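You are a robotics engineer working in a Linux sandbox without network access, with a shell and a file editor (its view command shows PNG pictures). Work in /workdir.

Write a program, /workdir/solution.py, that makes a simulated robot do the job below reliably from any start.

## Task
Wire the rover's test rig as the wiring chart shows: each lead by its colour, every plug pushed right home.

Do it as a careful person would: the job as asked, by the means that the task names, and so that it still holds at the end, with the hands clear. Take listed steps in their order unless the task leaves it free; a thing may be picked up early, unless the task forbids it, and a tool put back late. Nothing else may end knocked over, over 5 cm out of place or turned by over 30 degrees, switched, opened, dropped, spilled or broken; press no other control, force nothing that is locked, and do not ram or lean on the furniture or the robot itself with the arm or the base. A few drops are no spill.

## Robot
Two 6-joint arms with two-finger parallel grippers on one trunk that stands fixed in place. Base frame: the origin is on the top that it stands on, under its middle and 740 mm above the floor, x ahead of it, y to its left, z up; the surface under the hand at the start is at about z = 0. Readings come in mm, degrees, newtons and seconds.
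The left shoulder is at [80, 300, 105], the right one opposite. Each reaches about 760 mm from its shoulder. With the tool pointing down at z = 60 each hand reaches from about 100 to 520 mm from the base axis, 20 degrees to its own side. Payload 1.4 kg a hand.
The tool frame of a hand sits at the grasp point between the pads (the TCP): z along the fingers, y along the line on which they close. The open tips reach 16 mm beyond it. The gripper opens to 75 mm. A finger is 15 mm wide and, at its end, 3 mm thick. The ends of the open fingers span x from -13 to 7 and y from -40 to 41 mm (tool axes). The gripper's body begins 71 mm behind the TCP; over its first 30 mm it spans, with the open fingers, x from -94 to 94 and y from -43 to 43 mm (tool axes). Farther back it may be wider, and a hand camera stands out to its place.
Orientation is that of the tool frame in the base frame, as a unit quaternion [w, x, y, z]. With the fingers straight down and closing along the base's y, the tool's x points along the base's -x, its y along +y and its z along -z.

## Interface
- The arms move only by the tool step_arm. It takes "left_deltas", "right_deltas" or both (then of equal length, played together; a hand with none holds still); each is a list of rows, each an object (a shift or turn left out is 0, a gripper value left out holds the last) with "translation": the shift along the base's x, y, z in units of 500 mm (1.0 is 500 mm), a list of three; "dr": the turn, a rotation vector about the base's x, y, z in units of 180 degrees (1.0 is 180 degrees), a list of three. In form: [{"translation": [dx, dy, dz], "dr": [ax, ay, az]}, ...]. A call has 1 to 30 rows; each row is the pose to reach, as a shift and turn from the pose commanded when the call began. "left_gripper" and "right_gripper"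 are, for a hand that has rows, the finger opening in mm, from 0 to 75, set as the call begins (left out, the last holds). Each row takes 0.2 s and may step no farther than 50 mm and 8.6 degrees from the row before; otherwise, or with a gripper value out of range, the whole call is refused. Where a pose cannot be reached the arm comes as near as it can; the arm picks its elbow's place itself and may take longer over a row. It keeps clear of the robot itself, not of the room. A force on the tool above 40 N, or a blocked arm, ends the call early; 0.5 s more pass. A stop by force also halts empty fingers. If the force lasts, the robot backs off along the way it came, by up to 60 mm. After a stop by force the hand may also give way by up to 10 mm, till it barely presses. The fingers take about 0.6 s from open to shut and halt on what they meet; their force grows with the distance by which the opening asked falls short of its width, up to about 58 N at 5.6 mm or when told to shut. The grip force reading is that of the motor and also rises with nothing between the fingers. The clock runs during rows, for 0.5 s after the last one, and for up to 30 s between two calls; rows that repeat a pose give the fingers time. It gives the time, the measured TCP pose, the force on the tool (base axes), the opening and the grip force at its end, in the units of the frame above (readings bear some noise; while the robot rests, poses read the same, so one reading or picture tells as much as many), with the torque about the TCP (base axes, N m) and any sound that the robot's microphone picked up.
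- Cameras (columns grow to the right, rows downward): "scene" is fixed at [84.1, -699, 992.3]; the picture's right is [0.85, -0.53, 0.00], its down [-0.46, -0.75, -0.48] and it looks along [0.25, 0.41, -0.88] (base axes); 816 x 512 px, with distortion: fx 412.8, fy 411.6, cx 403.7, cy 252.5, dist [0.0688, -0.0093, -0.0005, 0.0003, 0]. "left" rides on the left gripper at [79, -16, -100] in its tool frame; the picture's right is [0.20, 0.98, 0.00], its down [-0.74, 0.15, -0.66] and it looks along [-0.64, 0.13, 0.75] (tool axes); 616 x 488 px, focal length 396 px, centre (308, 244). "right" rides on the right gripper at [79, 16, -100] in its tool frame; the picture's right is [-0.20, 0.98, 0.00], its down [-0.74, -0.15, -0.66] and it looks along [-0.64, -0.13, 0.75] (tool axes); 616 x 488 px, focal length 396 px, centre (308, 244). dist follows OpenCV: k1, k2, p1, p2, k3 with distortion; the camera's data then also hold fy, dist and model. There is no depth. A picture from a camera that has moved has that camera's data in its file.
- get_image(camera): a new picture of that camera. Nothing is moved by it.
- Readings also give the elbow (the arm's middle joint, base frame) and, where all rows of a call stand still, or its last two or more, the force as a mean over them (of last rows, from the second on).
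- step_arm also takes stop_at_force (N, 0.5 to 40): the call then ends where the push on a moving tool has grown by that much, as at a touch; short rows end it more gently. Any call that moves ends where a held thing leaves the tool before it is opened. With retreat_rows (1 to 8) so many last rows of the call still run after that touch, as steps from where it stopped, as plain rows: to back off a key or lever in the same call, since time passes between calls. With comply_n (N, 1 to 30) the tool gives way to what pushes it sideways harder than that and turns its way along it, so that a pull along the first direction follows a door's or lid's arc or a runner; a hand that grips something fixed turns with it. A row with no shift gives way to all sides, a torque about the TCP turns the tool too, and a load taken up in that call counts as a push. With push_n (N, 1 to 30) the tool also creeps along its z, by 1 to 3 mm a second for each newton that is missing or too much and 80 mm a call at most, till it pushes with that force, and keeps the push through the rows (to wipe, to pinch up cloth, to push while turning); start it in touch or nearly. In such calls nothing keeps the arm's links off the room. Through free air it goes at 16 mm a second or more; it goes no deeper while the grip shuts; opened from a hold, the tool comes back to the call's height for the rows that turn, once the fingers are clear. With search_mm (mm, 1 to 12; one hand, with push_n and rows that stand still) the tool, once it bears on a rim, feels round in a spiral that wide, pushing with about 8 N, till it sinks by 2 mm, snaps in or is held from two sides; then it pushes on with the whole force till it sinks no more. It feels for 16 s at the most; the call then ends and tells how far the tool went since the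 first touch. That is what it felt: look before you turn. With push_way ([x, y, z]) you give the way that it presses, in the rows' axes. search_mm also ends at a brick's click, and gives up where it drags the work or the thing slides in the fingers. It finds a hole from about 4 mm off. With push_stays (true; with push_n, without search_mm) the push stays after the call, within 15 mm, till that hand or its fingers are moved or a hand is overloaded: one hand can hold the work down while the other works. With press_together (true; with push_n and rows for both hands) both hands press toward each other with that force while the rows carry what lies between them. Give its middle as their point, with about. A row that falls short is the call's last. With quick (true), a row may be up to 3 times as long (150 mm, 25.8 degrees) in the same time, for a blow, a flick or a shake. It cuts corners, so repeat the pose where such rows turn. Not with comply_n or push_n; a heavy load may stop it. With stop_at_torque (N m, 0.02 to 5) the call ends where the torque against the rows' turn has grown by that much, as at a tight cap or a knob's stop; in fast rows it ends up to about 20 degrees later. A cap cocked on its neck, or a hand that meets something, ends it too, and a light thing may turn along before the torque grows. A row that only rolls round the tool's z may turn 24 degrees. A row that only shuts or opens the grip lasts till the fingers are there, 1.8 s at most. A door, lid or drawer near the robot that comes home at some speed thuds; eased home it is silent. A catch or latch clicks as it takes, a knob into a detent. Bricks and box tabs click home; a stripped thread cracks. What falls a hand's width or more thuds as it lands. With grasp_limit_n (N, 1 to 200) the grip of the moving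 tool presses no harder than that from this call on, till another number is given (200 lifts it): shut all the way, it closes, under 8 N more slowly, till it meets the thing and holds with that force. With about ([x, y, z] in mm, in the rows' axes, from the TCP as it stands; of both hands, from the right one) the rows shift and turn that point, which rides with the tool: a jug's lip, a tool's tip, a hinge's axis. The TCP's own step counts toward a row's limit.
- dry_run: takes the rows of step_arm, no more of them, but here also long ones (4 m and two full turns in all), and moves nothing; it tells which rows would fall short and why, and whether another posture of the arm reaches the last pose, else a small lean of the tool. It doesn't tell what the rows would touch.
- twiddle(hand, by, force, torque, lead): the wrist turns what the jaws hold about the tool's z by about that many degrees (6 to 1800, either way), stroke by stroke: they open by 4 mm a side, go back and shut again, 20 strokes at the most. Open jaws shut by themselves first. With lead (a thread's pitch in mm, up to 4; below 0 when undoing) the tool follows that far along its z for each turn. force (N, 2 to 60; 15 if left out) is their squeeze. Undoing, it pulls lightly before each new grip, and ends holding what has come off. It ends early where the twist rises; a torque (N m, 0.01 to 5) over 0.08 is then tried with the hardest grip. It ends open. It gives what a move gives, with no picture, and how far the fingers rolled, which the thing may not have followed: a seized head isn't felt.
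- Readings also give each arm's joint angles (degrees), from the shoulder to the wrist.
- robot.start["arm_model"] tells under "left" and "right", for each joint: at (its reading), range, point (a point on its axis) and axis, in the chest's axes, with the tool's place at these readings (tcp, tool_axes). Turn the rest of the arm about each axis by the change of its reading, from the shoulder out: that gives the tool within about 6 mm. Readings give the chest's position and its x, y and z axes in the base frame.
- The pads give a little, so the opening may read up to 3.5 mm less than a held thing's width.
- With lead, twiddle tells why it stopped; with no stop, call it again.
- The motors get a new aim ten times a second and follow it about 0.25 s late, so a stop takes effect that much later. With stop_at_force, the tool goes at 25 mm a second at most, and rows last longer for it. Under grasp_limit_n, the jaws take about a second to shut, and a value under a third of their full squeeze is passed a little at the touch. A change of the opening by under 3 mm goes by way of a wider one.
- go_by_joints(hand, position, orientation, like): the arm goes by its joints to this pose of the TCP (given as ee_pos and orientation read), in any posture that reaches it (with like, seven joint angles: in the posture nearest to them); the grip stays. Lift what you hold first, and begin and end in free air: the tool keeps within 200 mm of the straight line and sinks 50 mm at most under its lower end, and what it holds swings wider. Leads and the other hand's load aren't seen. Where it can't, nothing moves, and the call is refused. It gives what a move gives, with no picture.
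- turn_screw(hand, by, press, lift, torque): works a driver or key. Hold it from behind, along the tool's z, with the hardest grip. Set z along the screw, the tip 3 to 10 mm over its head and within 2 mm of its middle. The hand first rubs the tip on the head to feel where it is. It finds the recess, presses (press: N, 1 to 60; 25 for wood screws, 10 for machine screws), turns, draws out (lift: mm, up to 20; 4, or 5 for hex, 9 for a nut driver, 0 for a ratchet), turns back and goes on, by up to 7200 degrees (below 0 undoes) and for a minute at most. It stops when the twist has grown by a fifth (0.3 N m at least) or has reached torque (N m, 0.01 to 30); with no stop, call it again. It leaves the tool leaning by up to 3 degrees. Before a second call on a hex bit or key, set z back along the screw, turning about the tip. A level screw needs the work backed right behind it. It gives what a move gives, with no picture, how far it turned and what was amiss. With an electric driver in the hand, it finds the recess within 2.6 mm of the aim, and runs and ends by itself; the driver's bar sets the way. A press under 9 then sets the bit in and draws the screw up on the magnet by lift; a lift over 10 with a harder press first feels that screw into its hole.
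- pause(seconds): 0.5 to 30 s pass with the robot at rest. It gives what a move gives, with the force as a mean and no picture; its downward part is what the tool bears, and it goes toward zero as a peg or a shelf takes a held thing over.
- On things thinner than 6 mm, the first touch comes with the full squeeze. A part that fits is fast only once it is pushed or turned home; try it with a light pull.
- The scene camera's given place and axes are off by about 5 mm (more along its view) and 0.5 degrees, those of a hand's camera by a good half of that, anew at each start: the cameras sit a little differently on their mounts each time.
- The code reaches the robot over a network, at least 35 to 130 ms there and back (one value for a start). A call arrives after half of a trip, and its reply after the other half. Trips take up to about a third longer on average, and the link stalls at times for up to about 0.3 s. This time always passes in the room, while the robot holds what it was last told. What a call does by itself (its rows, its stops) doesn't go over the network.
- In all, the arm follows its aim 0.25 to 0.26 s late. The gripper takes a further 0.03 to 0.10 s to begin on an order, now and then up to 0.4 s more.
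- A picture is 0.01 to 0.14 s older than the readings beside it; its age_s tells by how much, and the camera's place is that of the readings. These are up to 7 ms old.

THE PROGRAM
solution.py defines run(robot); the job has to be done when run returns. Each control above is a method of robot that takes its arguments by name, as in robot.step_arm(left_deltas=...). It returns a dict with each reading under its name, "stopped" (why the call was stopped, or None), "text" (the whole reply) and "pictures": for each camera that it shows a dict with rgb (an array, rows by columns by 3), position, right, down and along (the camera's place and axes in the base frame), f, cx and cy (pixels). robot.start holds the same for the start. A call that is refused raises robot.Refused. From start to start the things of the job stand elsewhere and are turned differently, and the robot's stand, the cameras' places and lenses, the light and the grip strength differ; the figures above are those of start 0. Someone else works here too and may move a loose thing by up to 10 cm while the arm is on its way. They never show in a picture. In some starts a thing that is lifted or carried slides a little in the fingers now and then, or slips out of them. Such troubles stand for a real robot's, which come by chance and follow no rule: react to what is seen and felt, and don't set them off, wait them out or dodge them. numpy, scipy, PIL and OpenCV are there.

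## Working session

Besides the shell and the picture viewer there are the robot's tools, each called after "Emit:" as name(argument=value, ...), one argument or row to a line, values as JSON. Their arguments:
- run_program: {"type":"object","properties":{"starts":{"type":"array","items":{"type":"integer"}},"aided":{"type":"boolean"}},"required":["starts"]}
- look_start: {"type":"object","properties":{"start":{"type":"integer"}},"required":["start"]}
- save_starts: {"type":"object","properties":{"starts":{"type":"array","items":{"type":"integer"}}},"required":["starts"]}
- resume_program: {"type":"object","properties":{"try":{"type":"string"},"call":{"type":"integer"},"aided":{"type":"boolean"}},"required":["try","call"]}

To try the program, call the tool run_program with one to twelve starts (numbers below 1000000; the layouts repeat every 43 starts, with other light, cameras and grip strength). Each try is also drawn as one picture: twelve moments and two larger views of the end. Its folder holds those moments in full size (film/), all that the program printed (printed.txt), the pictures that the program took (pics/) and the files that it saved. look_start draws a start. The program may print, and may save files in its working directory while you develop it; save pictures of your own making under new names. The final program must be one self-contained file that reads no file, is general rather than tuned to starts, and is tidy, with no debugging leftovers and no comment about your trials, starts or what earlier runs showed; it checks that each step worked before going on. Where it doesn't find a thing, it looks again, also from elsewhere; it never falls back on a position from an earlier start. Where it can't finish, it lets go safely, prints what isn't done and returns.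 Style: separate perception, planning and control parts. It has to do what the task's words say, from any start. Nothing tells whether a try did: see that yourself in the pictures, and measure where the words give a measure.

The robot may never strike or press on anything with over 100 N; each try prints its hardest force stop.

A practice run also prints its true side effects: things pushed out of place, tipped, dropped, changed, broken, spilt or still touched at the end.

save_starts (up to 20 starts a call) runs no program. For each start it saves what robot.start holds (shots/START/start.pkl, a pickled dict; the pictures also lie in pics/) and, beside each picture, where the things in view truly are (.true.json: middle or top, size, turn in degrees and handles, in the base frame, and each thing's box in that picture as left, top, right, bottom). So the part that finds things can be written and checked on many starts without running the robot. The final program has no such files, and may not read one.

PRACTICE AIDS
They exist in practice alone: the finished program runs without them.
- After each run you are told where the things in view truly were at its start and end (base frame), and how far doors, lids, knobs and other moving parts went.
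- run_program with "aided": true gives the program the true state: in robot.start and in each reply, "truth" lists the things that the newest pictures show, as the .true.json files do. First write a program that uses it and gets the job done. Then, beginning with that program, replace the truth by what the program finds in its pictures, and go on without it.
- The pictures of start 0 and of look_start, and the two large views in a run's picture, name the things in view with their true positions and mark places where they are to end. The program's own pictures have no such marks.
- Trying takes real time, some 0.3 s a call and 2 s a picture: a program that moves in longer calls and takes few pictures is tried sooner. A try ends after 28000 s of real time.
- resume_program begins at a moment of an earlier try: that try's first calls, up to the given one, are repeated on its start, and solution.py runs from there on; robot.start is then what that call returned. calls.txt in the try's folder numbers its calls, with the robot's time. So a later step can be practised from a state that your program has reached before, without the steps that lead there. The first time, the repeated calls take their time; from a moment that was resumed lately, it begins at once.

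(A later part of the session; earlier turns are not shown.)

```bash
cd /workdir && cat src/74_insert.py src/35_held.py src/32_rig.py
```

```text
class Insertion:
    """Puts the held plug into a socket.

    The joints stop a little at random, but the readings tell where. So the tip is set over the hole by
    repeated run-ups of two joints and let down by the shoulder alone. It first lands beside the hole, which
    tells how far the plug is from the camera. Each miss is measured in a picture.
    """

    TURRET, SHOULDER, WRIST = 0, 1, 3
    HOVERS, LANDINGS = 4, 6

    def __init__(self, handler, arm, colour, socket, held=None):
        self.handler, self.scout, self.planner = handler, handler.scout, handler.planner
        self.arm, self.colour, self.socket = arm, colour, socket
        self.pivot, self.doubt = held.middle if held else vec(6, 0, 10.5), 3
        self.views, self.held = [], held
        self.lags, self.rest = [arm.LAG], None

    @property
    def hole(self):
        return self.scout.room.rig.at(SOCKETS[self.socket])

    @property
    def ball(self):
        """The middle of the pin's round tip, in the tool frame."""
        return self.held.point(TIP_BALL)

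    @property
    def lean(self):
        return norm(turn_of(uprighted(self.arm.pose.R, self.held) @ self.arm.pose.R.T))

    def look(self):
        """Fit the held plug to a new picture, and to the last ones unless it has slid; tell if the rig was seen."""
        view = self.arm.look()
        registered = self.scout.register(view)
        self.held = fit_held([view], self.colour, self.pivot, self.doubt)
        if self.views:
            pooled = fit_held(self.views + [view], self.colour, self.pivot, self.doubt)
            if edge_match(view, pooled) > 0.9 * edge_match(view, self.held) or self.held.score < 0.5:
                self.held = pooled
            else:
                self.views = []
        self.views = self.views[-2:] + [view]
        return registered

    def plug_sits_well(self):
        """Whether the plug was made out, at a slant and a depth in the fingers that will do."""
        return (self.held.score > 0.4 and WORK_SLANTS[0] < slant_of(self.held) < WORK_SLANTS[1]
                and 5 < grip_spot(self.held) < 26)

    def run(self):
        for _ in range(self.HOVERS):
            self._hover(self._approach())
            if self._find_hole() and self._push():
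                return
            if not self.handler.pull_out(self.arm, self.held):
                return
            self.doubt = 2
        raise Setback(f"the {self.colour} plug would not go into socket {SOCKET_NAMES[self.socket]}")

    def sweep(self, yaw):
        """Draw the pin's tip over the rig past the socket, to shove aside a lead that lies there."""
        axes, arm, tip = self._approach(), self.arm, self.held.tip
        way, aside = (self.scout.room.rig.R @ level(yaw + turn) for turn in (0, 90))
        over = Pose.placing(tip, self.hole - way * 9 + aside * 5 + UP * 9, axes)
        arm.line(over, tip, 8)
        arm.settle(over, tip, 1.5)
        self.rest = (arm.command + arm.joints) / 2
        if not self._lower(tip, self._read(tip)[2] - 14):
            arm.line(arm.pose.shifted(way * 32), tip, 3, load=arm.loading(tip, -UP * 2.5))
        arm.line(arm.pose.shifted(UP * 20), tip, 6)

    def _upright(self):
        if not self.plug_sits_well():
            raise Setback(f"the {self.colour} plug sits badly in the fingers")
        axes = self.planner.upright(self.arm.side, self.arm.mount, self.held, self.socket)
        if axes is None:
            raise Setback(f"socket {SOCKET_NAMES[self.socket]} is out of reach")
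        return axes

    def _approach(self):
        """Bring the plug over the rig, on the camera's side of the socket; give the axes that hold it upright."""
        height, chased = 22, False
        for _ in range(4):
            hole, axes = self.hole, self._upright()
            back = unit(axes[:, 0] * vec(1, 1, 0)) * (14 + height / 2)
            self.handler.tow(self.arm, self.colour, Pose.placing(self.held.tip, hole + UP * height + back, axes))
            registered = self.look()
            if registered and norm(self.hole - hole) < 10:
                return uprighted(axes, self.held)
            if registered and chased:
                raise Snag(f"the {self.colour} lead pulls the rig along")
            height, chased = 22 if registered else 75, registered
        raise Setback(f"socket {SOCKET_NAMES[self.socket]} could not be made out")

    def _hover(self, axes):
        """Hold the plug so that the shoulder alone will set it down upright beside the hole.

        It comes in low and level, so that it shoves other leads aside and does not get them under it.
        """
        arm, tip = self.arm, self.held.tip
        q = arm.joints_for(Pose.placing(tip, self.hole + axes[:, 1] * 6, axes))
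        q[self.SHOULDER] += 8 / jacobian(arm.side, q, tip)[2, self.SHOULDER]
        hover = arm.calibration.tool(arm.side, q)
        arm.line(hover.shifted(unit(axes[:, 0] * vec(1, 1, 0)) * 21), tip, 8)
        arm.line(hover, tip, 8)
        arm.settle(hover, tip, 2)
        self.rest = (arm.command + arm.joints) / 2

    def _find_hole(self):
        """Set the tip down till it sinks into the hole; give up if the plug comes to lean, or rests on a lead."""
        tip, pose = self.ball, self.arm.pose
        goal = self._read(tip) + self.hole + pose.R[:, 1] * 6 + UP * PIN_RADIUS - pose.at(tip)
        for landing in range(self.LANDINGS):
            aimed = self._aim(tip, goal, 0.3 if landing else 1.5)
            if self._lower(tip, goal[2] - (2.5 if landing else 9)):
                return landing > 0
            miss = self._measure_miss()
            if miss is None:
                return False
            if miss[2] > 1.3 and norm(miss[:2]) < 3:
                return True
            if self.lean > 5.5:
                return False
            goal = self._landing(aimed, tip, self._read(tip)[2]) + miss
            self._rise(tip, goal[2] + 3.5)
        return False

    def _push(self):
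        """Push the plug in; tell whether it is deep enough to stand by itself."""
        snaps = self.arm.link.count("snap")
        self.handler.push_home(self.arm, self.held)
        if self.arm.link.count("snap") > snaps:
            return True
        self.look()
        front = self.views[-1].tool.at(self.held.point(0)) - self.hole
        return self.held.score > 0.4 and front[2] < 6.5 and norm(front[:2]) < 2.5

    def _read(self, point):
        """Where the readings put a point of the tool."""
        return forward(self.arm.side, self.arm.joints).at(point)

    def _landing(self, q, tip, height):
        """Where, by the readings, the shoulder alone brings the tip down to a height."""
        spot, way = forward(self.arm.side, q).at(tip), jacobian(self.arm.side, q, tip)[:, self.SHOULDER]
        return spot + way * (height - spot[2]) / way[2]

    def _still(self):
        """A command that leaves the joints where they are, and does not follow those that a lead pulls on."""
        steering = np.isin(range(6), (self.TURRET, self.SHOULDER, self.WRIST))
        return np.where(steering, (self.arm.command + self.arm.joints) / 2, self.rest)

    def _aim(self, tip, goal, within):
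        """Run up with the turret and the wrist till the tip would land on the goal; give the joints' readings."""
        arm, steering = self.arm, [self.TURRET, self.SHOULDER, self.WRIST]
        for run_up in range(12):
            q = arm.joints
            slope = jacobian(arm.side, q, tip)[:, steering]
            turns = np.zeros(6)
            turns[steering] = np.linalg.solve(slope, goal - self._landing(q, tip, goal[2]))
            off = np.zeros(6)
            off[steering] = np.abs(turns[steering]) * np.linalg.norm(slope[:2], axis=0)
            moving = (off > within * (1 + run_up / 10)) | (run_up == 0)
            moving &= np.isin(range(6), (self.TURRET, self.WRIST))
            if not moving.any():
                break
            lag, still = np.nanmean(self.lags[-12:] + [arm.LAG], axis=0), self._still()
            back = np.minimum(turns, 0) - 0.5
            arm.play([np.where(moving, q + step, still)
                      for step in (back - lag, back - lag, back + lag, *[turns + lag] * 3)])
            self.lags.append(np.where(moving, arm.command - arm.joints, np.nan))
        return arm.joints

    def _lower(self, tip, floor):
        """Let the tip down till it bears on something; tell whether it got below the floor instead."""
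        arm, shoulder, command = self.arm, np.eye(6)[self.SHOULDER], self._still()
        command[self.SHOULDER] = arm.joints[self.SHOULDER] + arm.LAG[self.SHOULDER]
        free_lag = arm.LAG[self.SHOULDER] + 0.3
        while True:
            height = self._read(tip)[2]
            command = command + 0.45 * shoulder
            arm.play([command - 0.22 * shoulder, command])
            lag = (command - arm.joints)[self.SHOULDER]
            if self._read(tip)[2] < floor:
                return True
            if height - self._read(tip)[2] > 1.6:
                free_lag = lag
            elif lag > min(free_lag + 0.8, 2.6):
                return False

    def _measure_miss(self):
        """The way from the resting tip to the hole's mouth; None if it is not made out or not down on the rig."""
        if not self.look() or self.held.score < 0.4:
            return None
        view, mouth = self.views[-1], self.hole + UP * PIN_RADIUS
        if view.tool.at(self.ball)[2] > mouth[2] + 8:
            return None
        on_top = view.on_level(view.project(self.ball, view.mount), mouth[2])
        if norm(mouth - on_top) < 3.5:
            return mouth - view.tool.at(self.ball)
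        self.pivot, self.doubt = self.held.middle + view.tool.local(on_top) - self.ball, 0.4
        self.held = fit_held(self.views, self.colour, self.pivot, self.doubt, [slant_of(self.held)])
        return mouth - on_top

    def _rise(self, tip, height):
        """Take the load off the tip and lift it by the shoulder."""
        arm, command = self.arm, self._still()
        rate = jacobian(arm.side, arm.joints, tip)[2, self.SHOULDER]
        command[self.SHOULDER] = arm.joints[self.SHOULDER] - arm.LAG[self.SHOULDER]
        for _ in range(5):
            short = height - self._read(tip)[2]
            if short < 1:
                return
            command[self.SHOULDER] += short / rate
            arm.play([command.copy()] * 2)


# ======================================================================================
# Perception: a plug in the hand
# ======================================================================================
# A held plug is told in the tool's frame. Its slant is the angle from the fingers to its pin,
# above zero toward the camera.

GRIP_POINT = vec(1, 0, 10.5)      # between the pads
TIP_BALL, FRONT_RIM = PIN_RADIUS - PIN_LENGTH, 0.8
# Edges as the camera sees them from behind: place, radius, angle round from the camera's side, and kind.
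FLANK, RIM, BALL = range(3)
EDGES = np.array([(s, r, way * 90, FLANK) for way in (-1, 1) for s, r in
                  [(s, 6) for s in range(2, 25, 3)] + [(31, 3.2), (33, 2.95), (35, 2.7), (-11, 1.75), (-9, 1.75)]]
                 + [(FRONT_RIM, 6, angle, RIM) for angle in range(-66, 67, 11)]
                 + [(28, 4.5, angle, RIM) for angle in (-110, -60, -30, 0, 30, 60, 110)]
                 + [(36, 2.55, angle, RIM) for angle in (-120, -40, 0, 40, 120)]
                 + [(TIP_BALL, PIN_RADIUS, angle, BALL) for angle in (-55, -30, -10, 10, 30, 55)])
GAPS = np.arange(-1.5, 7, 0.25)


def slant_of(held):
    return float(angle_of(held.axis[0], held.axis[2]))


def grip_spot(held):
    """How far behind its front the pads hold a plug."""
    return GRIP_SPOT + (held.middle - GRIP_POINT) @ held.axis


def uprighted(axes, held):
    """The tool axes nearest to these that point a held plug straight down."""
    return rot(np.degrees(np.cross(axes @ held.axis, -UP))) @ axes


def edge_pixels(view, middles, axes):
    """For each of many placings of a plug in the hand, pixels on its edges and the outward normals there."""
    behind, radius, angle, kind = EDGES.T[:, :, None]
    axis = axes[:, None]
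    centres = middles[:, None] + (GRIP_SPOT - behind) * axis
    sight = units(centres - view.mount.p)
    aside = units(np.cross(sight, axis))
    spindle = np.where(kind == BALL, sight, axis)
    radial = cos(angle) * np.cross(aside, spindle) + sin(angle) * aside
    points = centres + radius * radial
    pixels = view.project(points, view.mount)
    tangents = np.where(kind == FLANK, axis, np.cross(spindle, radial))
    normals = units(view.project(points + 0.1 * tangents, view.mount) - pixels)[..., ::-1] * vec(1, -1)
    outward = (normals * (pixels - view.project(centres, view.mount))).sum(axis=-1, keepdims=True) > 0
    return pixels, np.where(outward, normals, -normals)


def edge_strength(views, pixels, normals, step):
    """The change of colour across edges at these pixels, as a mean over pictures."""
    return np.mean([np.linalg.norm(read(view.smooth, pixels + step * normals)
                                   - read(view.smooth, pixels - step * normals), axis=-1) for view in views], axis=0)


def edge_match(view, held):
    """How strongly a picture shows the edges of a held plug."""
    return np.minimum(edge_strength([view], *edge_pixels(view, held.middle[None], held.axis[None]), 0.7), 30).mean()


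def fit_held(views, colour, pivot, doubt, slants=range(-24, 57, 4)):
    """A plug that sits alike in all these pictures, its axis within about `doubt` of the pivot.

    Its score is the share of its edges that are seen.
    """
    sight = unit((pivot - views[0].mount.p) * vec(1, 0, 1))

    def placed(x):
        slant, along, aside, skew, away = np.atleast_2d(x).T[:, :, None]
        axes = sin(slant) * vec(1, 0, 0) + cos(slant) * UP + sin(skew) * vec(0, 1, 0)
        return pivot + along * axes + aside * vec(0, 1, 0) + away * doubt * sight, axes

    aways = (-1.5, 0, 1.5) if doubt > 1 else (0,)
    tries = np.array(list(product(slants, np.arange(-14, 14, 0.7), (-0.8, 0, 0.8), [0], aways)))
    scores = [np.minimum(edge_strength(views, *edge_pixels(views[0], *placed(some)), 1.5), 40).mean(axis=1)
              for some in np.split(tries, len(slants))]
    x = tries[np.argmax(scores)]
    for reach in (3, 2, 1.5, 1.5):
        (pixels,), (normals,) = edge_pixels(views[0], *placed(x))
        offsets = np.linspace(-reach, reach, 31)
        profiles = edge_strength(views, pixels + offsets[:, None, None] * normals, normals, 0.7)
        best = offsets[profiles.argmax(axis=0)]
        weights = ramp(profiles.max(axis=0), 4, 20) * (np.abs(best) < reach)

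        def misfit(x):
            misses = ((edge_pixels(views[0], *placed(x))[0][0] - pixels) * normals).sum(axis=1) - best
            return np.r_[weights * misses / 0.6, x[2:]]
        x = least_squares(misfit, x, loss="soft_l1").x
    (middle,), (axis,) = placed(x)
    return Plug(colour, middle, unit(axis), float((weights * (np.abs(best) < 1.2)).mean()))


def gap_evidence(view, colour, hole):
    """How well a picture shows a plug that stands proud of its socket by each of the GAPS.

    Edges count twice where they are of the plug's own colour, and no other lead lies before them.
    """
    places = np.array(list(product((-0.5, 0, 0.5), GAPS)))
    middles = hole + np.outer(places[:, 0], view.tool.R[:, 1]) + np.outer(places[:, 1] + GRIP_SPOT, UP)
    pixels, normals = edge_pixels(view, view.tool.local(middles), np.tile(-view.tool.R[2], (len(places), 1)))

    def at(image, outward=0.):
        return read(image, pixels + outward * normals)

    others = np.max([colour_map(view, other) for other in COLOURS if other not in (colour, "white")], axis=0)
    own = at(1 - others if colour == "white" else colour_map(view, colour), -2) * (1 - at(others, 2))
    blend = view.light @ np.float32(BLENDS[colour])
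    outline = own * np.tanh(2 * np.maximum(at(blend, -1) - at(blend, 1), 0))
    crease = own * ramp(np.linalg.norm(at(view.light, -0.8) - at(view.light, 0.8), axis=-1), 0.05, 0.35)
    plain = 0.7 * ramp(edge_strength([view], pixels, normals, 0.8), 5, 40)
    behind, _, angle, kind = EDGES.T
    front, rear = behind == FRONT_RIM, (behind > FRONT_RIM) & (kind == RIM)
    parts = ((outline + plain, front), (crease, rear & (np.abs(angle) < 90)), (outline, rear & (np.abs(angle) > 90)),
             (outline / 2 + plain, behind > FRONT_RIM))
    scores = sum((seen * at(view.clear))[:, edges].mean(axis=1) for seen, edges in parts)
    return scores.reshape(-1, len(GAPS)).max(axis=0)


def standing_gap(evidence):
    """How far a plug stands proud of its socket, by the evidence of some pictures; None if it is not made out."""
    shown = [scores for scores in evidence if scores.max() > 1.5]
    return float(GAPS[np.argmax(np.sum(shown, axis=0))]) if shown else None
# ======================================================================================
# Perception: the rig
# ======================================================================================
# The rig's frame lies on the table under the hub's middle socket: x along the hub from A
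# to E, y from the hub to the devices.

TOP = 39.5
PLATE_TOP = 15.5
PLATE_HALF, PLATE_FRONT, PLATE_BACK = 170, -41, 160
HUB_HALF, HUB_FRONT, HUB_BACK = 95, -28, 15
SOCKETS = np.array([[(i - 2) * pitch, row, TOP] for pitch, row in ((36, 0), (66, 82)) for i in range(5)])
HUB = range(5)
SOCKET_NAMES = ("A", "B", "C", "D", "E", "LEFT MOTOR", "RANGE SENSOR", "TILT SENSOR", "LIGHT STRIP", "RIGHT MOTOR")
LABELS = np.array([s + vec(0, -17, 0) for s in SOCKETS[:5]]
                  + [s + vec(half, -17, 0) for s in SOCKETS[5:] for half in (-9, 9)])
MARKS = np.vstack([SOCKETS, LABELS])
RING_RADIUS = 2.55
CELL = 0.5
LABEL_GRID = grid(np.arange(-9, 9.1, CELL), np.arange(-8, 8.1, CELL))


def ring_score(grey):
    """How much each cell of a top view looks like the middle of a socket's bright ring."""
    def mean(image, weights):
        return cv2.filter2D(image, -1, (weights / weights.sum()).astype(np.float32))
    cells = grid(*[np.arange(-7, 7.1, CELL)] * 2)
    radius, angle = np.linalg.norm(cells, axis=2), angle_of(cells[..., 1], cells[..., 0])
    light = np.log(grey + 12)
    contrasts = []
    for middle in range(0, 360, 45):
        sector = np.clip(1 - np.abs(wrap(angle - middle)) / 45, 0, 1)
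        contrasts.append(mean(light, sector * np.exp(-((radius - RING_RADIUS) / 0.5) ** 2))
                         - mean(light, sector * np.exp(-((radius - 4.6) / 0.7) ** 2)))
    around = 1. * ((radius > 4.3) & (radius < 6.5))
    clutter = np.sqrt(np.maximum(mean(light ** 2, around) - mean(light, around) ** 2, 0))
    return np.sort(contrasts, axis=0)[:4].mean(axis=0) - 2 * clutter


def ring_middle(view, rig, spot):
    """A ring's middle in the rig's frame, refined from a spot near it."""
    cells = grid(*[np.arange(-30, 31) * 0.2] * 2)
    radius = np.linalg.norm(cells, axis=2)[8:-8, 8:-8]
    ring = np.exp(-((radius - RING_RADIUS) / 0.55) ** 2) - 0.5 * np.exp(-((radius - 3.8) / 0.55) ** 2)
    light = np.log(view.sample(view.grey, rig.at(spot + cells)) + 12)
    match = cv2.matchTemplate(light, (ring - ring.mean()).astype(np.float32), cv2.TM_CCORR)
    return spot + np.r_[(fine_peak(match, *cv2.minMaxLoc(match)[3]) - 8) * 0.2, 0]


def consensus(candidates, tolerance):
    """The largest set of (mark, spot) candidates that one shift, turn and slight scaling explains."""
    if len(candidates) < 3:
        return []
    index = np.array([mark for mark, _ in candidates])
    model = MARKS[index, 0] + 1j * MARKS[index, 1]
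    seen = np.array([complex(*spot[:2]) for _, spot in candidates])
    a, b = np.nonzero(np.triu(np.abs(model[:, None] - model) > 30))
    factor = (seen[b] - seen[a]) / (model[b] - model[a])
    sound = (np.abs(np.abs(factor) - 1) < 0.15) & (np.abs(np.angle(factor, deg=True)) < 50)
    if not sound.any():
        return []
    miss = np.abs(seen[a[sound], None] + factor[sound, None] * (model - model[a[sound], None]) - seen)
    best = miss[np.argmax(np.clip(1 - (miss / tolerance) ** 2, 0, 1).sum(axis=1))]
    return list({index[i]: candidates[i] for i in np.argsort(-best) if best[i] < tolerance}.values())


class RigMarks:
    """Finds the socket rings, and the printed labels once it has seen them."""

    def __init__(self):
        self.labels = {}

    def learn(self, view, rig):
        """Keep each label's look from the sharpest picture that shows it whole."""
        for i, middle in enumerate(LABELS):
            points = rig.at(middle + LABEL_GRID)
            if view.sample(view.clear, points).min() < 1:
                continue
            area = abs(cv2.contourArea(view.project(points[[0, 0, -1, -1], [0, -1, -1, 0]]).astype(np.float32)))
            if area > self.labels.get(i, (0, None))[0]:
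                self.labels[i] = area, view.sample(view.grey, points)

    def find(self, view, rig, reach):
        """The marks seen within `reach` of where they are expected: their indices and pixels."""
        corner = vec(-165 - reach, -32 - reach, TOP)
        size = int((330 + 2 * reach) / CELL), int((127 + 2 * reach) / CELL)
        grey, clear = (view.top_view(image, Pose(rig.at(corner), rig.R), CELL, size)
                       for image in (view.grey, view.clear))
        rings = [corner + vec(*cell, 0) * CELL for cell in peaks(ring_score(grey) * (clear > 0.99), 8, 20, 0.05)]
        candidates = [(i, spot) for i, socket in enumerate(SOCKETS) for spot in rings if norm(spot - socket) < reach]
        half = np.array(LABEL_GRID.shape[1::-1]) // 2
        for i, (_, label) in self.labels.items():
            middle = np.round((LABELS[i] - corner)[:2] / CELL).astype(int)
            low = middle - half - int(reach / CELL)
            high = middle + half + int(reach / CELL) + 1
            match = cv2.matchTemplate(grey[low[1]:high[1], low[0]:high[0]], label, cv2.TM_CCOEFF_NORMED)
            for col, row in peaks(match, 8, 1 if reach < 20 else 4, 0.8 if reach < 20 else 0.6):
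                spot = corner + np.r_[(fine_peak(match, col, row) + low + half) * CELL, 0]
                if view.sample(view.clear, rig.at(spot + LABEL_GRID)).mean() > 0.97:
                    candidates.append((len(SOCKETS) + i, spot))
        if reach < 20:
            found = consensus(candidates, 2) or [(i, spot) for i, spot in candidates if i >= len(SOCKETS)]
        else:
            found = consensus(candidates, 5)
        spots = [ring_middle(view, rig, spot) if i < len(SOCKETS) else spot for i, spot in found]
        return np.array([i for i, _ in found], int), view.project(rig.at(np.reshape(spots, (-1, 3))))


class Calibration:
    """A Kalman filter over the rig's pose and over what lies between each arm's readings and its tool."""

    OFFSET, SLACK, FOOT_SHIFT, FOOT_TURN, TOOL_SHIFT, TOOL_TURN = (
        slice(0, 6), slice(6, 12), slice(12, 15), slice(15, 18), slice(18, 21), slice(21, 24))
    ARM_SPREAD = np.r_[2, 1.5, 2, 2.5, 2.5, 3, [0.22] * 6, [5] * 3, [0.7] * 3, [2.5] * 3, [0.4] * 3]
    RIG_SPREAD = vec(150, 150, 30)
    ARM = {"left": np.arange(3, 27), "right": np.arange(27, 51)}
    PIXEL_NOISE = 0.3

    def __init__(self):
        self.state = np.zeros(51)
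        self.covariance = np.diag(np.r_[self.RIG_SPREAD, self.ARM_SPREAD, self.ARM_SPREAD] ** 2)
        self.last_joints = {side: np.zeros(6) for side in SIDES}

    @property
    def rig(self):
        return self._rig(self.state)

    def guess_rig(self, pose):
        self.state[:3] = pose.p[0], pose.p[1], heading(pose.R[:, 0])

    def tool(self, side, joints, state=None):
        """The tool's true pose at these joint readings."""
        foot, offset, tool = self._errors(side, self.state if state is None else state)
        return foot @ forward(side, joints + offset) @ tool

    def joints(self, side, pose):
        """The joint readings at which the tool truly has this pose, or None."""
        foot, offset, tool = self._errors(side, self.state)
        q = inverse(side, foot.inverse() @ pose @ tool.inverse())
        return None if q is None else q - offset

    def update(self, view, marks, pixels, rig_moved=False):
        """Take in the marks seen in a picture; tell whether they made sense."""
        used = np.r_[0, 1, 2, self.ARM[view.side]]
        state, covariance = self._aged(view, rig_moved)

        def predict(x):
            camera = self.tool(view.side, view.joints, x) @ view.mount
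            return view.project(self._rig(x).at(MARKS[marks]), camera).ravel()

        x, noise = state.copy(), np.full(2 * len(marks), self.PIXEL_NOISE)
        for step in range(5):
            expected = predict(x)
            miss = pixels.ravel() - expected
            if step > 1:
                noise = self.PIXEL_NOISE * np.maximum(1, np.linalg.norm(miss.reshape(-1, 2), axis=1) / 0.6).repeat(2)
            slope = np.zeros((len(miss), len(x)))
            slope[:, used] = np.array([(predict(x + 0.01 * np.eye(len(x))[i]) - expected) / 0.01 for i in used]).T
            gain = covariance @ slope.T @ np.linalg.inv(slope @ covariance @ slope.T + np.diag(noise ** 2))
            x = state + gain @ (miss + slope @ (x - state))
        change = (x - state)[used]
        surprise = change @ np.linalg.solve(covariance[np.ix_(used, used)], change)
        if np.median(np.abs(pixels.ravel() - predict(x))) > 1 or surprise > 150:
            return False
        self.state, self.covariance = x, covariance - gain @ slope @ covariance
        self.last_joints[view.side] = view.joints
        return True

    def _aged(self, view, rig_moved):
        """The estimate before a picture: the joints' slack is drawn anew as they move, and the rig may creep."""
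        slack = self.ARM[view.side][self.SLACK]
        kept = np.ones(len(self.state))
        kept[slack] = 0.9 * np.exp(-np.abs(view.joints - self.last_joints[view.side]) / 2)
        fresh = np.zeros(len(self.state))
        fresh[slack] = (1 - kept[slack] ** 2) * self.ARM_SPREAD[self.SLACK] ** 2
        fresh[:3] = (self.RIG_SPREAD if rig_moved else vec(0.3, 0.3, 0.1)) ** 2
        return self.state * kept, self.covariance * np.outer(kept, kept) + np.diag(fresh)

    @staticmethod
    def _rig(state):
        return Pose(vec(state[0], state[1], 0), rot_z(state[2]))

    def _errors(self, side, state):
        x = state[self.ARM[side]]
        foot = Pose.placing(FOOT[side], FOOT[side] + x[self.FOOT_SHIFT], rot(x[self.FOOT_TURN]))
        return foot, x[self.OFFSET] + x[self.SLACK], Pose(x[self.TOOL_SHIFT], rot(x[self.TOOL_TURN]))
```

```bash
cd /workdir && cat src/10_geometry.py src/30_view.py src/34_plugs.py
```

```text
"""Wire the rover's test rig as its chart shows.

The arm nearest the rig picks a plug up where it lies, swivels it in a light grip against
the rig's edge until it points along the fingers, aims it with the hand camera and pushes it
home. The other arm only brings leads within reach. The soft arms are calibrated on the
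rig's sockets and labels as the work goes on.

Lengths are in mm, angles in degrees, forces in N.
"""
from contextlib import contextmanager, suppress
from dataclasses import dataclass
from itertools import combinations, product

import cv2
import numpy as np
from scipy.optimize import least_squares
from scipy.spatial.transform import Rotation

# ======================================================================================
# Geometry
# ======================================================================================

UP = np.array([0., 0., 1.])
ORIGIN = np.zeros(3)
FINGERS_DOWN = np.diag([-1., 1., -1.])


def vec(*values):
    return np.array(values, float)


def norm(v):
    return float(np.linalg.norm(v))


def unit(v):
    return np.asarray(v, float) / max(norm(v), 1e-9)


def units(vectors):
    return vectors / np.linalg.norm(vectors, axis=-1, keepdims=True)


def sin(angle):
    return np.sin(np.radians(angle))


def cos(angle):
    return np.cos(np.radians(angle))


def angle_of(y, x):
    return np.degrees(np.arctan2(y, x))


def wrap(angle):
    return (angle + 180) % 360 - 180


def heading(v):
    return float(angle_of(v[1], v[0]))


def level(yaw):
    """The level unit vector with this heading."""
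    return vec(cos(yaw), sin(yaw), 0)


def rot_x(angle):
    c, s = cos(angle), sin(angle)
    return np.array([[1, 0, 0], [0, c, -s], [0, s, c]])


def rot_y(angle):
    c, s = cos(angle), sin(angle)
    return np.array([[c, 0, s], [0, 1, 0], [-s, 0, c]])


def rot_z(angle):
    c, s = cos(angle), sin(angle)
    return np.array([[c, -s, 0], [s, c, 0], [0, 0, 1]])


def rot(turn):
    """The matrix of a rotation vector."""
    return cv2.Rodrigues(np.radians(np.asarray(turn, float)))[0]


def turn_of(matrix):
    """The rotation vector of a matrix."""
    return Rotation.from_matrix(matrix).as_rotvec(degrees=True)


def hand_axes(yaw, tilt):
    """Tool axes with the camera facing along yaw and the fingers tilted ahead from straight down."""
    return rot_z(yaw) @ rot_y(-tilt) @ FINGERS_DOWN


@dataclass
class Pose:
    """A frame: its origin and its axes as columns."""
    p: np.ndarray
    R: np.ndarray

    @classmethod
    def placing(cls, point, place, axes):
        """The pose with these axes that has its own `point` at `place`."""
        return cls(np.asarray(place, float) - axes @ point, axes)

    def __matmul__(self, other):
        return Pose(self.at(other.p), self.R @ other.R)

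    def at(self, points):
        return np.asarray(points, float) @ self.R.T + self.p

    def local(self, points):
        return (np.asarray(points, float) - self.p) @ self.R

    def inverse(self):
        return Pose(self.local(ORIGIN), self.R.T)

    def shifted(self, shift):
        return Pose(self.p + shift, self.R)

    def towards(self, other, share, about=ORIGIN):
        """A pose on the way to another, on which the point `about` goes straight."""
        axes = rot(turn_of(other.R @ self.R.T) * share) @ self.R
        return Pose.placing(about, self.at(about) * (1 - share) + other.at(about) * share, axes)


# ======================================================================================
# Perception: pictures
# ======================================================================================

class View:
    """A hand camera's picture, with the tool's pose and the camera's place on the tool."""

    def __init__(self, picture, side, joints, mount, opening):
        self.rgb = picture["rgb"].astype(np.float32)
        self.grey = self.rgb.mean(axis=2)
        self.smooth = cv2.GaussianBlur(self.rgb, (0, 0), 0.7)
        self.light = np.log(self.smooth + 6)
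        self.f = picture["f"]
        self.centre = vec(picture["cx"], picture["cy"]) - 0.5
        self.side, self.joints, self.mount, self.opening = side, joints, mount, opening
        self.tool = forward(side, joints)
        self.clear = self._beside_hand()
        self.maps = {}

    @property
    def camera(self):
        return self.tool @ self.mount

    def project(self, points, camera=None):
        seen = (camera or self.camera).local(points)
        return seen[..., :2] / np.maximum(seen[..., 2:], 1) * self.f + self.centre

    def rays(self, pixels, camera=None):
        flat = (np.asarray(pixels, float) - self.centre) / self.f
        return np.concatenate([flat, np.ones_like(flat[..., :1])], axis=-1) @ (camera or self.camera).R.T

    def on_level(self, pixels, height):
        """Where the pixels' rays meet a level plane."""
        eye, rays = self.camera.p, self.rays(pixels)
        return eye + rays * (height - eye[2]) / np.minimum(rays[..., 2:], -1e-3)

    def sample(self, image, points, camera=None):
        """The image's values at a grid of points; zero outside the picture."""
        return read(image, np.clip(self.project(points, camera), -9, 9999))

    def top_view(self, image, corner, cell, size):
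        """The image laid out in square cells on the x-y plane of the frame `corner`."""
        seen = self.camera.inverse() @ corner
        lens = np.array([[self.f, 0, self.centre[0]], [0, self.f, self.centre[1]], [0, 0, 1]])
        return cv2.warpPerspective(image, lens @ np.c_[seen.R[:, :2] * cell, seen.p], size,
                                   flags=cv2.INTER_LINEAR | cv2.WARP_INVERSE_MAP)

    def _beside_hand(self):
        """One where the picture shows the room, zero where it shows the gripper."""
        mask = np.ones(self.grey.shape, np.float32)
        parts = [(FINGER_HULL + vec(0, self.opening / 2, 0)) * vec(1, way, 1) for way in (-1, 1)]
        fingers = [part[rows] for part in parts for rows in ([0, 1, 2, 3, 4, 8], [0, 4, 5, 6, 7, 8, 9])]
        palm = np.array([[8, y, z] for y in (-70, 70) for z in (-63, -95)], float)
        for part in fingers + [palm]:
            outline = np.clip(self.project(part, self.mount), -2000, 2000).astype(np.int32)
            cv2.fillConvexPoly(mask, cv2.convexHull(outline), 0)
        return mask


def read(image, pixels):
    """An image's values at a grid of pixels."""
    return cv2.remap(image, pixels.astype(np.float32), None, cv2.INTER_LINEAR)


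def grid(first, second, height=0.):
    """Level points in rows of `second` and columns of `first`."""
    a, b = np.meshgrid(first, second)
    return np.stack([a, b, np.full_like(a, height, dtype=float)], axis=-1)


def peaks(score, radius, count, least):
    """Columns and rows of the highest local maxima."""
    tops = (score >= cv2.dilate(score, np.ones((2 * radius + 1,) * 2, np.uint8))) & (score > least)
    rows, cols = np.nonzero(tops)
    best = np.argsort(-score[rows, cols])[:count]
    return list(zip(cols[best], rows[best]))


def fine_peak(score, col, row):
    """A peak's column and row to a fraction of a cell."""
    def vertex(three):
        if len(three) < 3:
            return 0
        return np.clip(0.5 * (three[0] - three[2]) / (three[0] - 2 * three[1] + three[2] - 1e-9), -1, 1)
    return vec(col + vertex(score[row, max(col - 1, 0):col + 2]), row + vertex(score[max(row - 1, 0):row + 2, col]))


def measure_mount(view):
    """The camera's true place on the tool, from the open fingers' tips; None if they do not stand out."""
    across, along = np.arange(-12, 12, 0.2), np.arange(14, -14, -0.2)
    tips, pixels = [], []
    for way in (-1, 1):
        tip = (FINGER_APEX + vec(0, view.opening / 2, 0)) * vec(1, way, 1)
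        points = tip + grid(across, along)[..., [2, 0, 1]]
        patch = view.sample(view.rgb.max(axis=2), points, view.mount)
        finger = patch < (np.median(patch) + np.percentile(patch[-20:], 10)) / 2
        _, parts = cv2.connectedComponents(finger.astype(np.uint8))
        finger = parts == np.argmax(np.bincount(parts[-1][finger[-1]], minlength=1))
        widths = finger.sum(axis=1) * 0.2
        top = len(widths) - int(np.argmax(widths[::-1] < 1))
        if not (10 < top < len(widths) - 21 and 1.2 < widths[top + 5] < 4.5 and 2.2 < widths[top + 20] < 7):
            return None
        tips.append(tip)
        pixels.append(view.project(points[top, int(np.nonzero(finger[top + 5])[0].mean())], view.mount))
    fit = least_squares(lambda shift: np.r_[
        (view.project(tips, view.mount.shifted(shift)) - pixels).ravel(), shift / 6], ORIGIN)
    return view.mount.shifted(fit.x) if fit.cost < 6 else None


# ======================================================================================
# Perception: loose plugs
# ======================================================================================
# Places on a plug are told by their distance behind the body's front face.

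COLOURS = ("red", "green", "blue", "yellow", "white")
PIN_LENGTH, PIN_RADIUS, BODY_RADIUS = 14, 1.75, 6
GRIP_SPOT = 16
# Stretches of a plug's outline: place, radius, and angle round from where the pin shows.
STRETCHES = [[(s, r, way * 90) for s, r in stretch] for way in (-1, 1) for stretch in (
    ((2, 6), (9, 6), (16, 6), (23, 6)), ((30.5, 3.3), (34, 2.8), (39, 1.65), (44, 1.65)))]
OUTLINE = np.vstack(STRETCHES + [[(0.3, 6, angle) for angle in (-50, -32, 32, 50)]])
# The blend of logarithms of red, green and blue in which a colour stands out by about one.
BLENDS = {"red": (2.5, -2.5, 0), "green": (-3, 3, 0), "blue": (-2, 0, 2), "yellow": (0.5, 2, -2.5), "white": (0, 0, 4)}


@dataclass(eq=False)
class Plug:
    """Where a plug is to be gripped, and the way its pin points."""
    colour: str
    middle: np.ndarray
    axis: np.ndarray
    score: float = 0.

    def point(self, behind):
        return self.middle + np.multiply.outer(GRIP_SPOT - np.asarray(behind, float), self.axis)

    @property
    def tip(self):
        return self.point(-PIN_LENGTH)

    @property
    def yaw(self):
        return heading(self.axis)

    @property
    def dip(self):
        return float(np.degrees(np.arcsin(np.clip(-self.axis[2], -1, 1))))


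def plug_axis(yaw, dip):
    return np.stack([cos(yaw) * cos(dip), sin(yaw) * cos(dip), -sin(dip)], axis=-1)


def resting_height(dip):
    """How high the grip spot is of a plug that rests on its body or on its pin."""
    on_body = BODY_RADIUS * cos(dip) + np.maximum(GRIP_SPOT * sin(dip), (GRIP_SPOT - 25) * sin(dip))
    return np.maximum(on_body, PIN_RADIUS + (GRIP_SPOT + PIN_LENGTH - PIN_RADIUS) * sin(dip))


def ramp(values, low, high):
    return np.clip((values - low) / (high - low), 0, 1)


def surroundings(view):
    """The picture with small things and the gripper painted over."""
    small, clear = (cv2.resize(image, None, fx=0.25, fy=0.25, interpolation=cv2.INTER_AREA)
                    for image in (view.rgb, view.clear))
    hidden = cv2.dilate((clear < 1).astype(np.uint8), np.ones((3, 3)))
    filled = cv2.inpaint(small.astype(np.uint8), hidden, 3, cv2.INPAINT_TELEA)
    return cv2.resize(cv2.medianBlur(filled, 19), view.grey.shape[::-1]).astype(np.float32)


def colour_map(view, colour):
    """How surely each pixel shows this colour. White is a narrow thing, of no other colour, that is bright in blue."""
    if not view.maps:
        red, green, blue = view.light.transpose(2, 0, 1)
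        ground_red, _, ground_blue = np.log(surroundings(view) + 6).transpose(2, 0, 1)
        shade = np.clip(ground_red - ground_blue - 0.55, 0, 0.45)
        warm, cool = red - 0.3 * shade - green, blue + 0.7 * shade - green
        maps = [ramp(warm, 0.42, 0.8), ramp(-np.maximum(warm, cool), 0.02, 0.22),
                ramp(cool - warm, 0, 0.3) * ramp(cool, 0, 0.12),
                ramp(-cool, 0.8, 1.2) * ramp(warm, -0.15, 0) * ramp(warm, 0.65, 0.5)]
        plain = (1 - np.max(maps, axis=0)) * view.clear
        ground = cv2.morphologyEx(np.where(plain > 0.5, blue, blue.max()), cv2.MORPH_OPEN,
                                  cv2.getStructuringElement(cv2.MORPH_ELLIPSE, (45, 45)))
        maps.append(ramp(blue - ground, 0.05, 0.2) * plain)
        view.maps = {name: (share * view.clear).astype(np.float32) for name, share in zip(COLOURS, maps)}
    return view.maps[colour]


def shows(view, plug):
    return view.sample(view.clear, plug.point([[-3, 4, 12, 20, 28, 36]])).min() > 0.5


def outline_contrast(view, colour, middles, axes, gap):
    """For each of many placings of a plug, how plainly each stretch of its outline shows, from 0 to 1."""
    behind, radius, angle = OUTLINE.T[:, :, None]
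    axes, sight = axes[:, None], units(middles - view.camera.p)[:, None]
    aside = units(np.cross(sight, axes))
    ahead, squash = np.cross(aside, sight), np.abs((sight * axes).sum(axis=2, keepdims=True))
    edges = middles[:, None] + (GRIP_SPOT - behind) * axes + radius * (sin(angle) * aside + cos(angle) * squash * ahead)
    outward = np.where(np.abs(angle) == 90, sin(angle) * aside, ahead) * gap
    blend = view.light @ np.float32(BLENDS[colour])
    steps = view.sample(blend, edges - outward) - view.sample(blend, edges + outward)
    shown = np.tanh(np.maximum(steps, 0)) * view.sample(view.clear, edges + outward)
    coloured = view.sample(colour_map(view, colour), edges - outward * np.minimum(radius, 2.5) / gap)
    return shown.reshape(len(middles), -1, 4).mean(axis=2) * ramp(coloured.mean(axis=1, keepdims=True), 0.2, 0.8)


def likeness(contrasts):
    """A plug shows all round its outline."""
    return np.sqrt(contrasts.mean(axis=1) * np.sort(contrasts, axis=1)[:, :2].mean(axis=1)) * (
        0.6 + 0.4 * ramp(contrasts[:, -1], 0, 0.5))


def fit_plug(views, plug, tethered):
    """Fit a plug that rests on the table to its pictures; the last picture is trusted to be placed right."""
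    eye, chance = views[-1].camera.p, np.random.default_rng(0)
    frame = np.array([level(plug.yaw), level(plug.yaw + 90), unit(plug.middle - eye)])
    usual_dip, dip_doubt = (15, 30) if tethered else (0, 3)
    mean, spread = np.zeros(8), np.diag(vec(3, 2, 6, 6, 12 if tethered else 1, 2, 2, 2) ** 2)
    for gap in (2.5, 2, 1.6, 1.3, 1, 0.8, 0.8, 0.8, 0.8, 0.8):
        tries = chance.multivariate_normal(mean, spread, 500)
        middles, dips = plug.middle + tries[:, :3] @ frame, plug.dip + tries[:, 4]
        axes = plug_axis(plug.yaw + tries[:, 3], dips)
        doubts = np.c_[(middles[:, 2] - resting_height(dips)) / 8, (dips - usual_dip) / dip_doubt, tries[:, 5:] / 3]
        scores = sum(outline_contrast(view, plug.colour, middles + tries[:, 5:] * (view is not views[-1]), axes, gap)
                     .mean(axis=1) for view in views) - 0.01 * (doubts ** 2).sum(axis=1)
        best = tries[np.argsort(-scores)[:50]]
        mean, spread = best.mean(axis=0), 1.3 * np.cov(best.T)
    middle, axis = plug.middle + mean[:3] @ frame, plug_axis(plug.yaw + mean[3], plug.dip + mean[4])
    score = likeness(outline_contrast(views[-1], plug.colour, middle[None], axis[None], 1))[0]
    return Plug(plug.colour, middle, axis, float(score))


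def find_plugs(view, colour, is_open, tethered):
    """The loose plugs of a colour in a picture, best first; `is_open` tells where one can lie."""
    blob = cv2.morphologyEx((colour_map(view, colour) > 0.5).astype(np.uint8), cv2.MORPH_CLOSE, np.ones((9, 9)))
    thickness = cv2.distanceTransform(blob, cv2.DIST_L2, 5)
    pixels = np.argwhere(thickness > 2)[:, ::-1]
    spots = view.on_level(pixels, BODY_RADIUS)
    distances = np.linalg.norm(spots - view.camera.p, axis=1)
    kept = (distances < 480) & (np.abs(thickness[thickness > 2] * distances / view.f - 7) < 4) & is_open(spots)
    pixels = pixels[kept][np.unique(np.round(spots[kept] / 2.2), axis=0, return_index=True)[1]]
    if not len(pixels):
        return []
    rough = []
    for yaw, dip in product(range(0, 360, 12), (0, 22, 42) if tethered else (0,)):
        middles, axis = view.on_level(pixels, resting_height(dip)), plug_axis(yaw, dip)
        sideways = np.abs(units(middles - view.camera.p) @ axis) < 0.86
        scores = likeness(outline_contrast(view, colour, middles, axis[None], 2.5)) * sideways
        rough += [Plug(colour, middles[i], axis, scores[i]) for i in np.nonzero(scores > 0.3)[0]]
    found = distinct((fit_plug([view], plug, tethered) for plug in distinct(rough, 90)[:8]), 180)
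    return [plug for plug in found if plug.score > (0.6 if colour == "white" else 0.4)]


def distinct(plugs, turn):
    """The best of each cluster of plugs that lie together and within a turn of each other, best first."""
    kept = []
    for plug in sorted(plugs, key=lambda plug: -plug.score):
        if all(norm((plug.middle - other.middle)[:2]) > 14 or abs(wrap(plug.yaw - other.yaw)) > turn for other in kept):
            kept.append(plug)
    return kept
```

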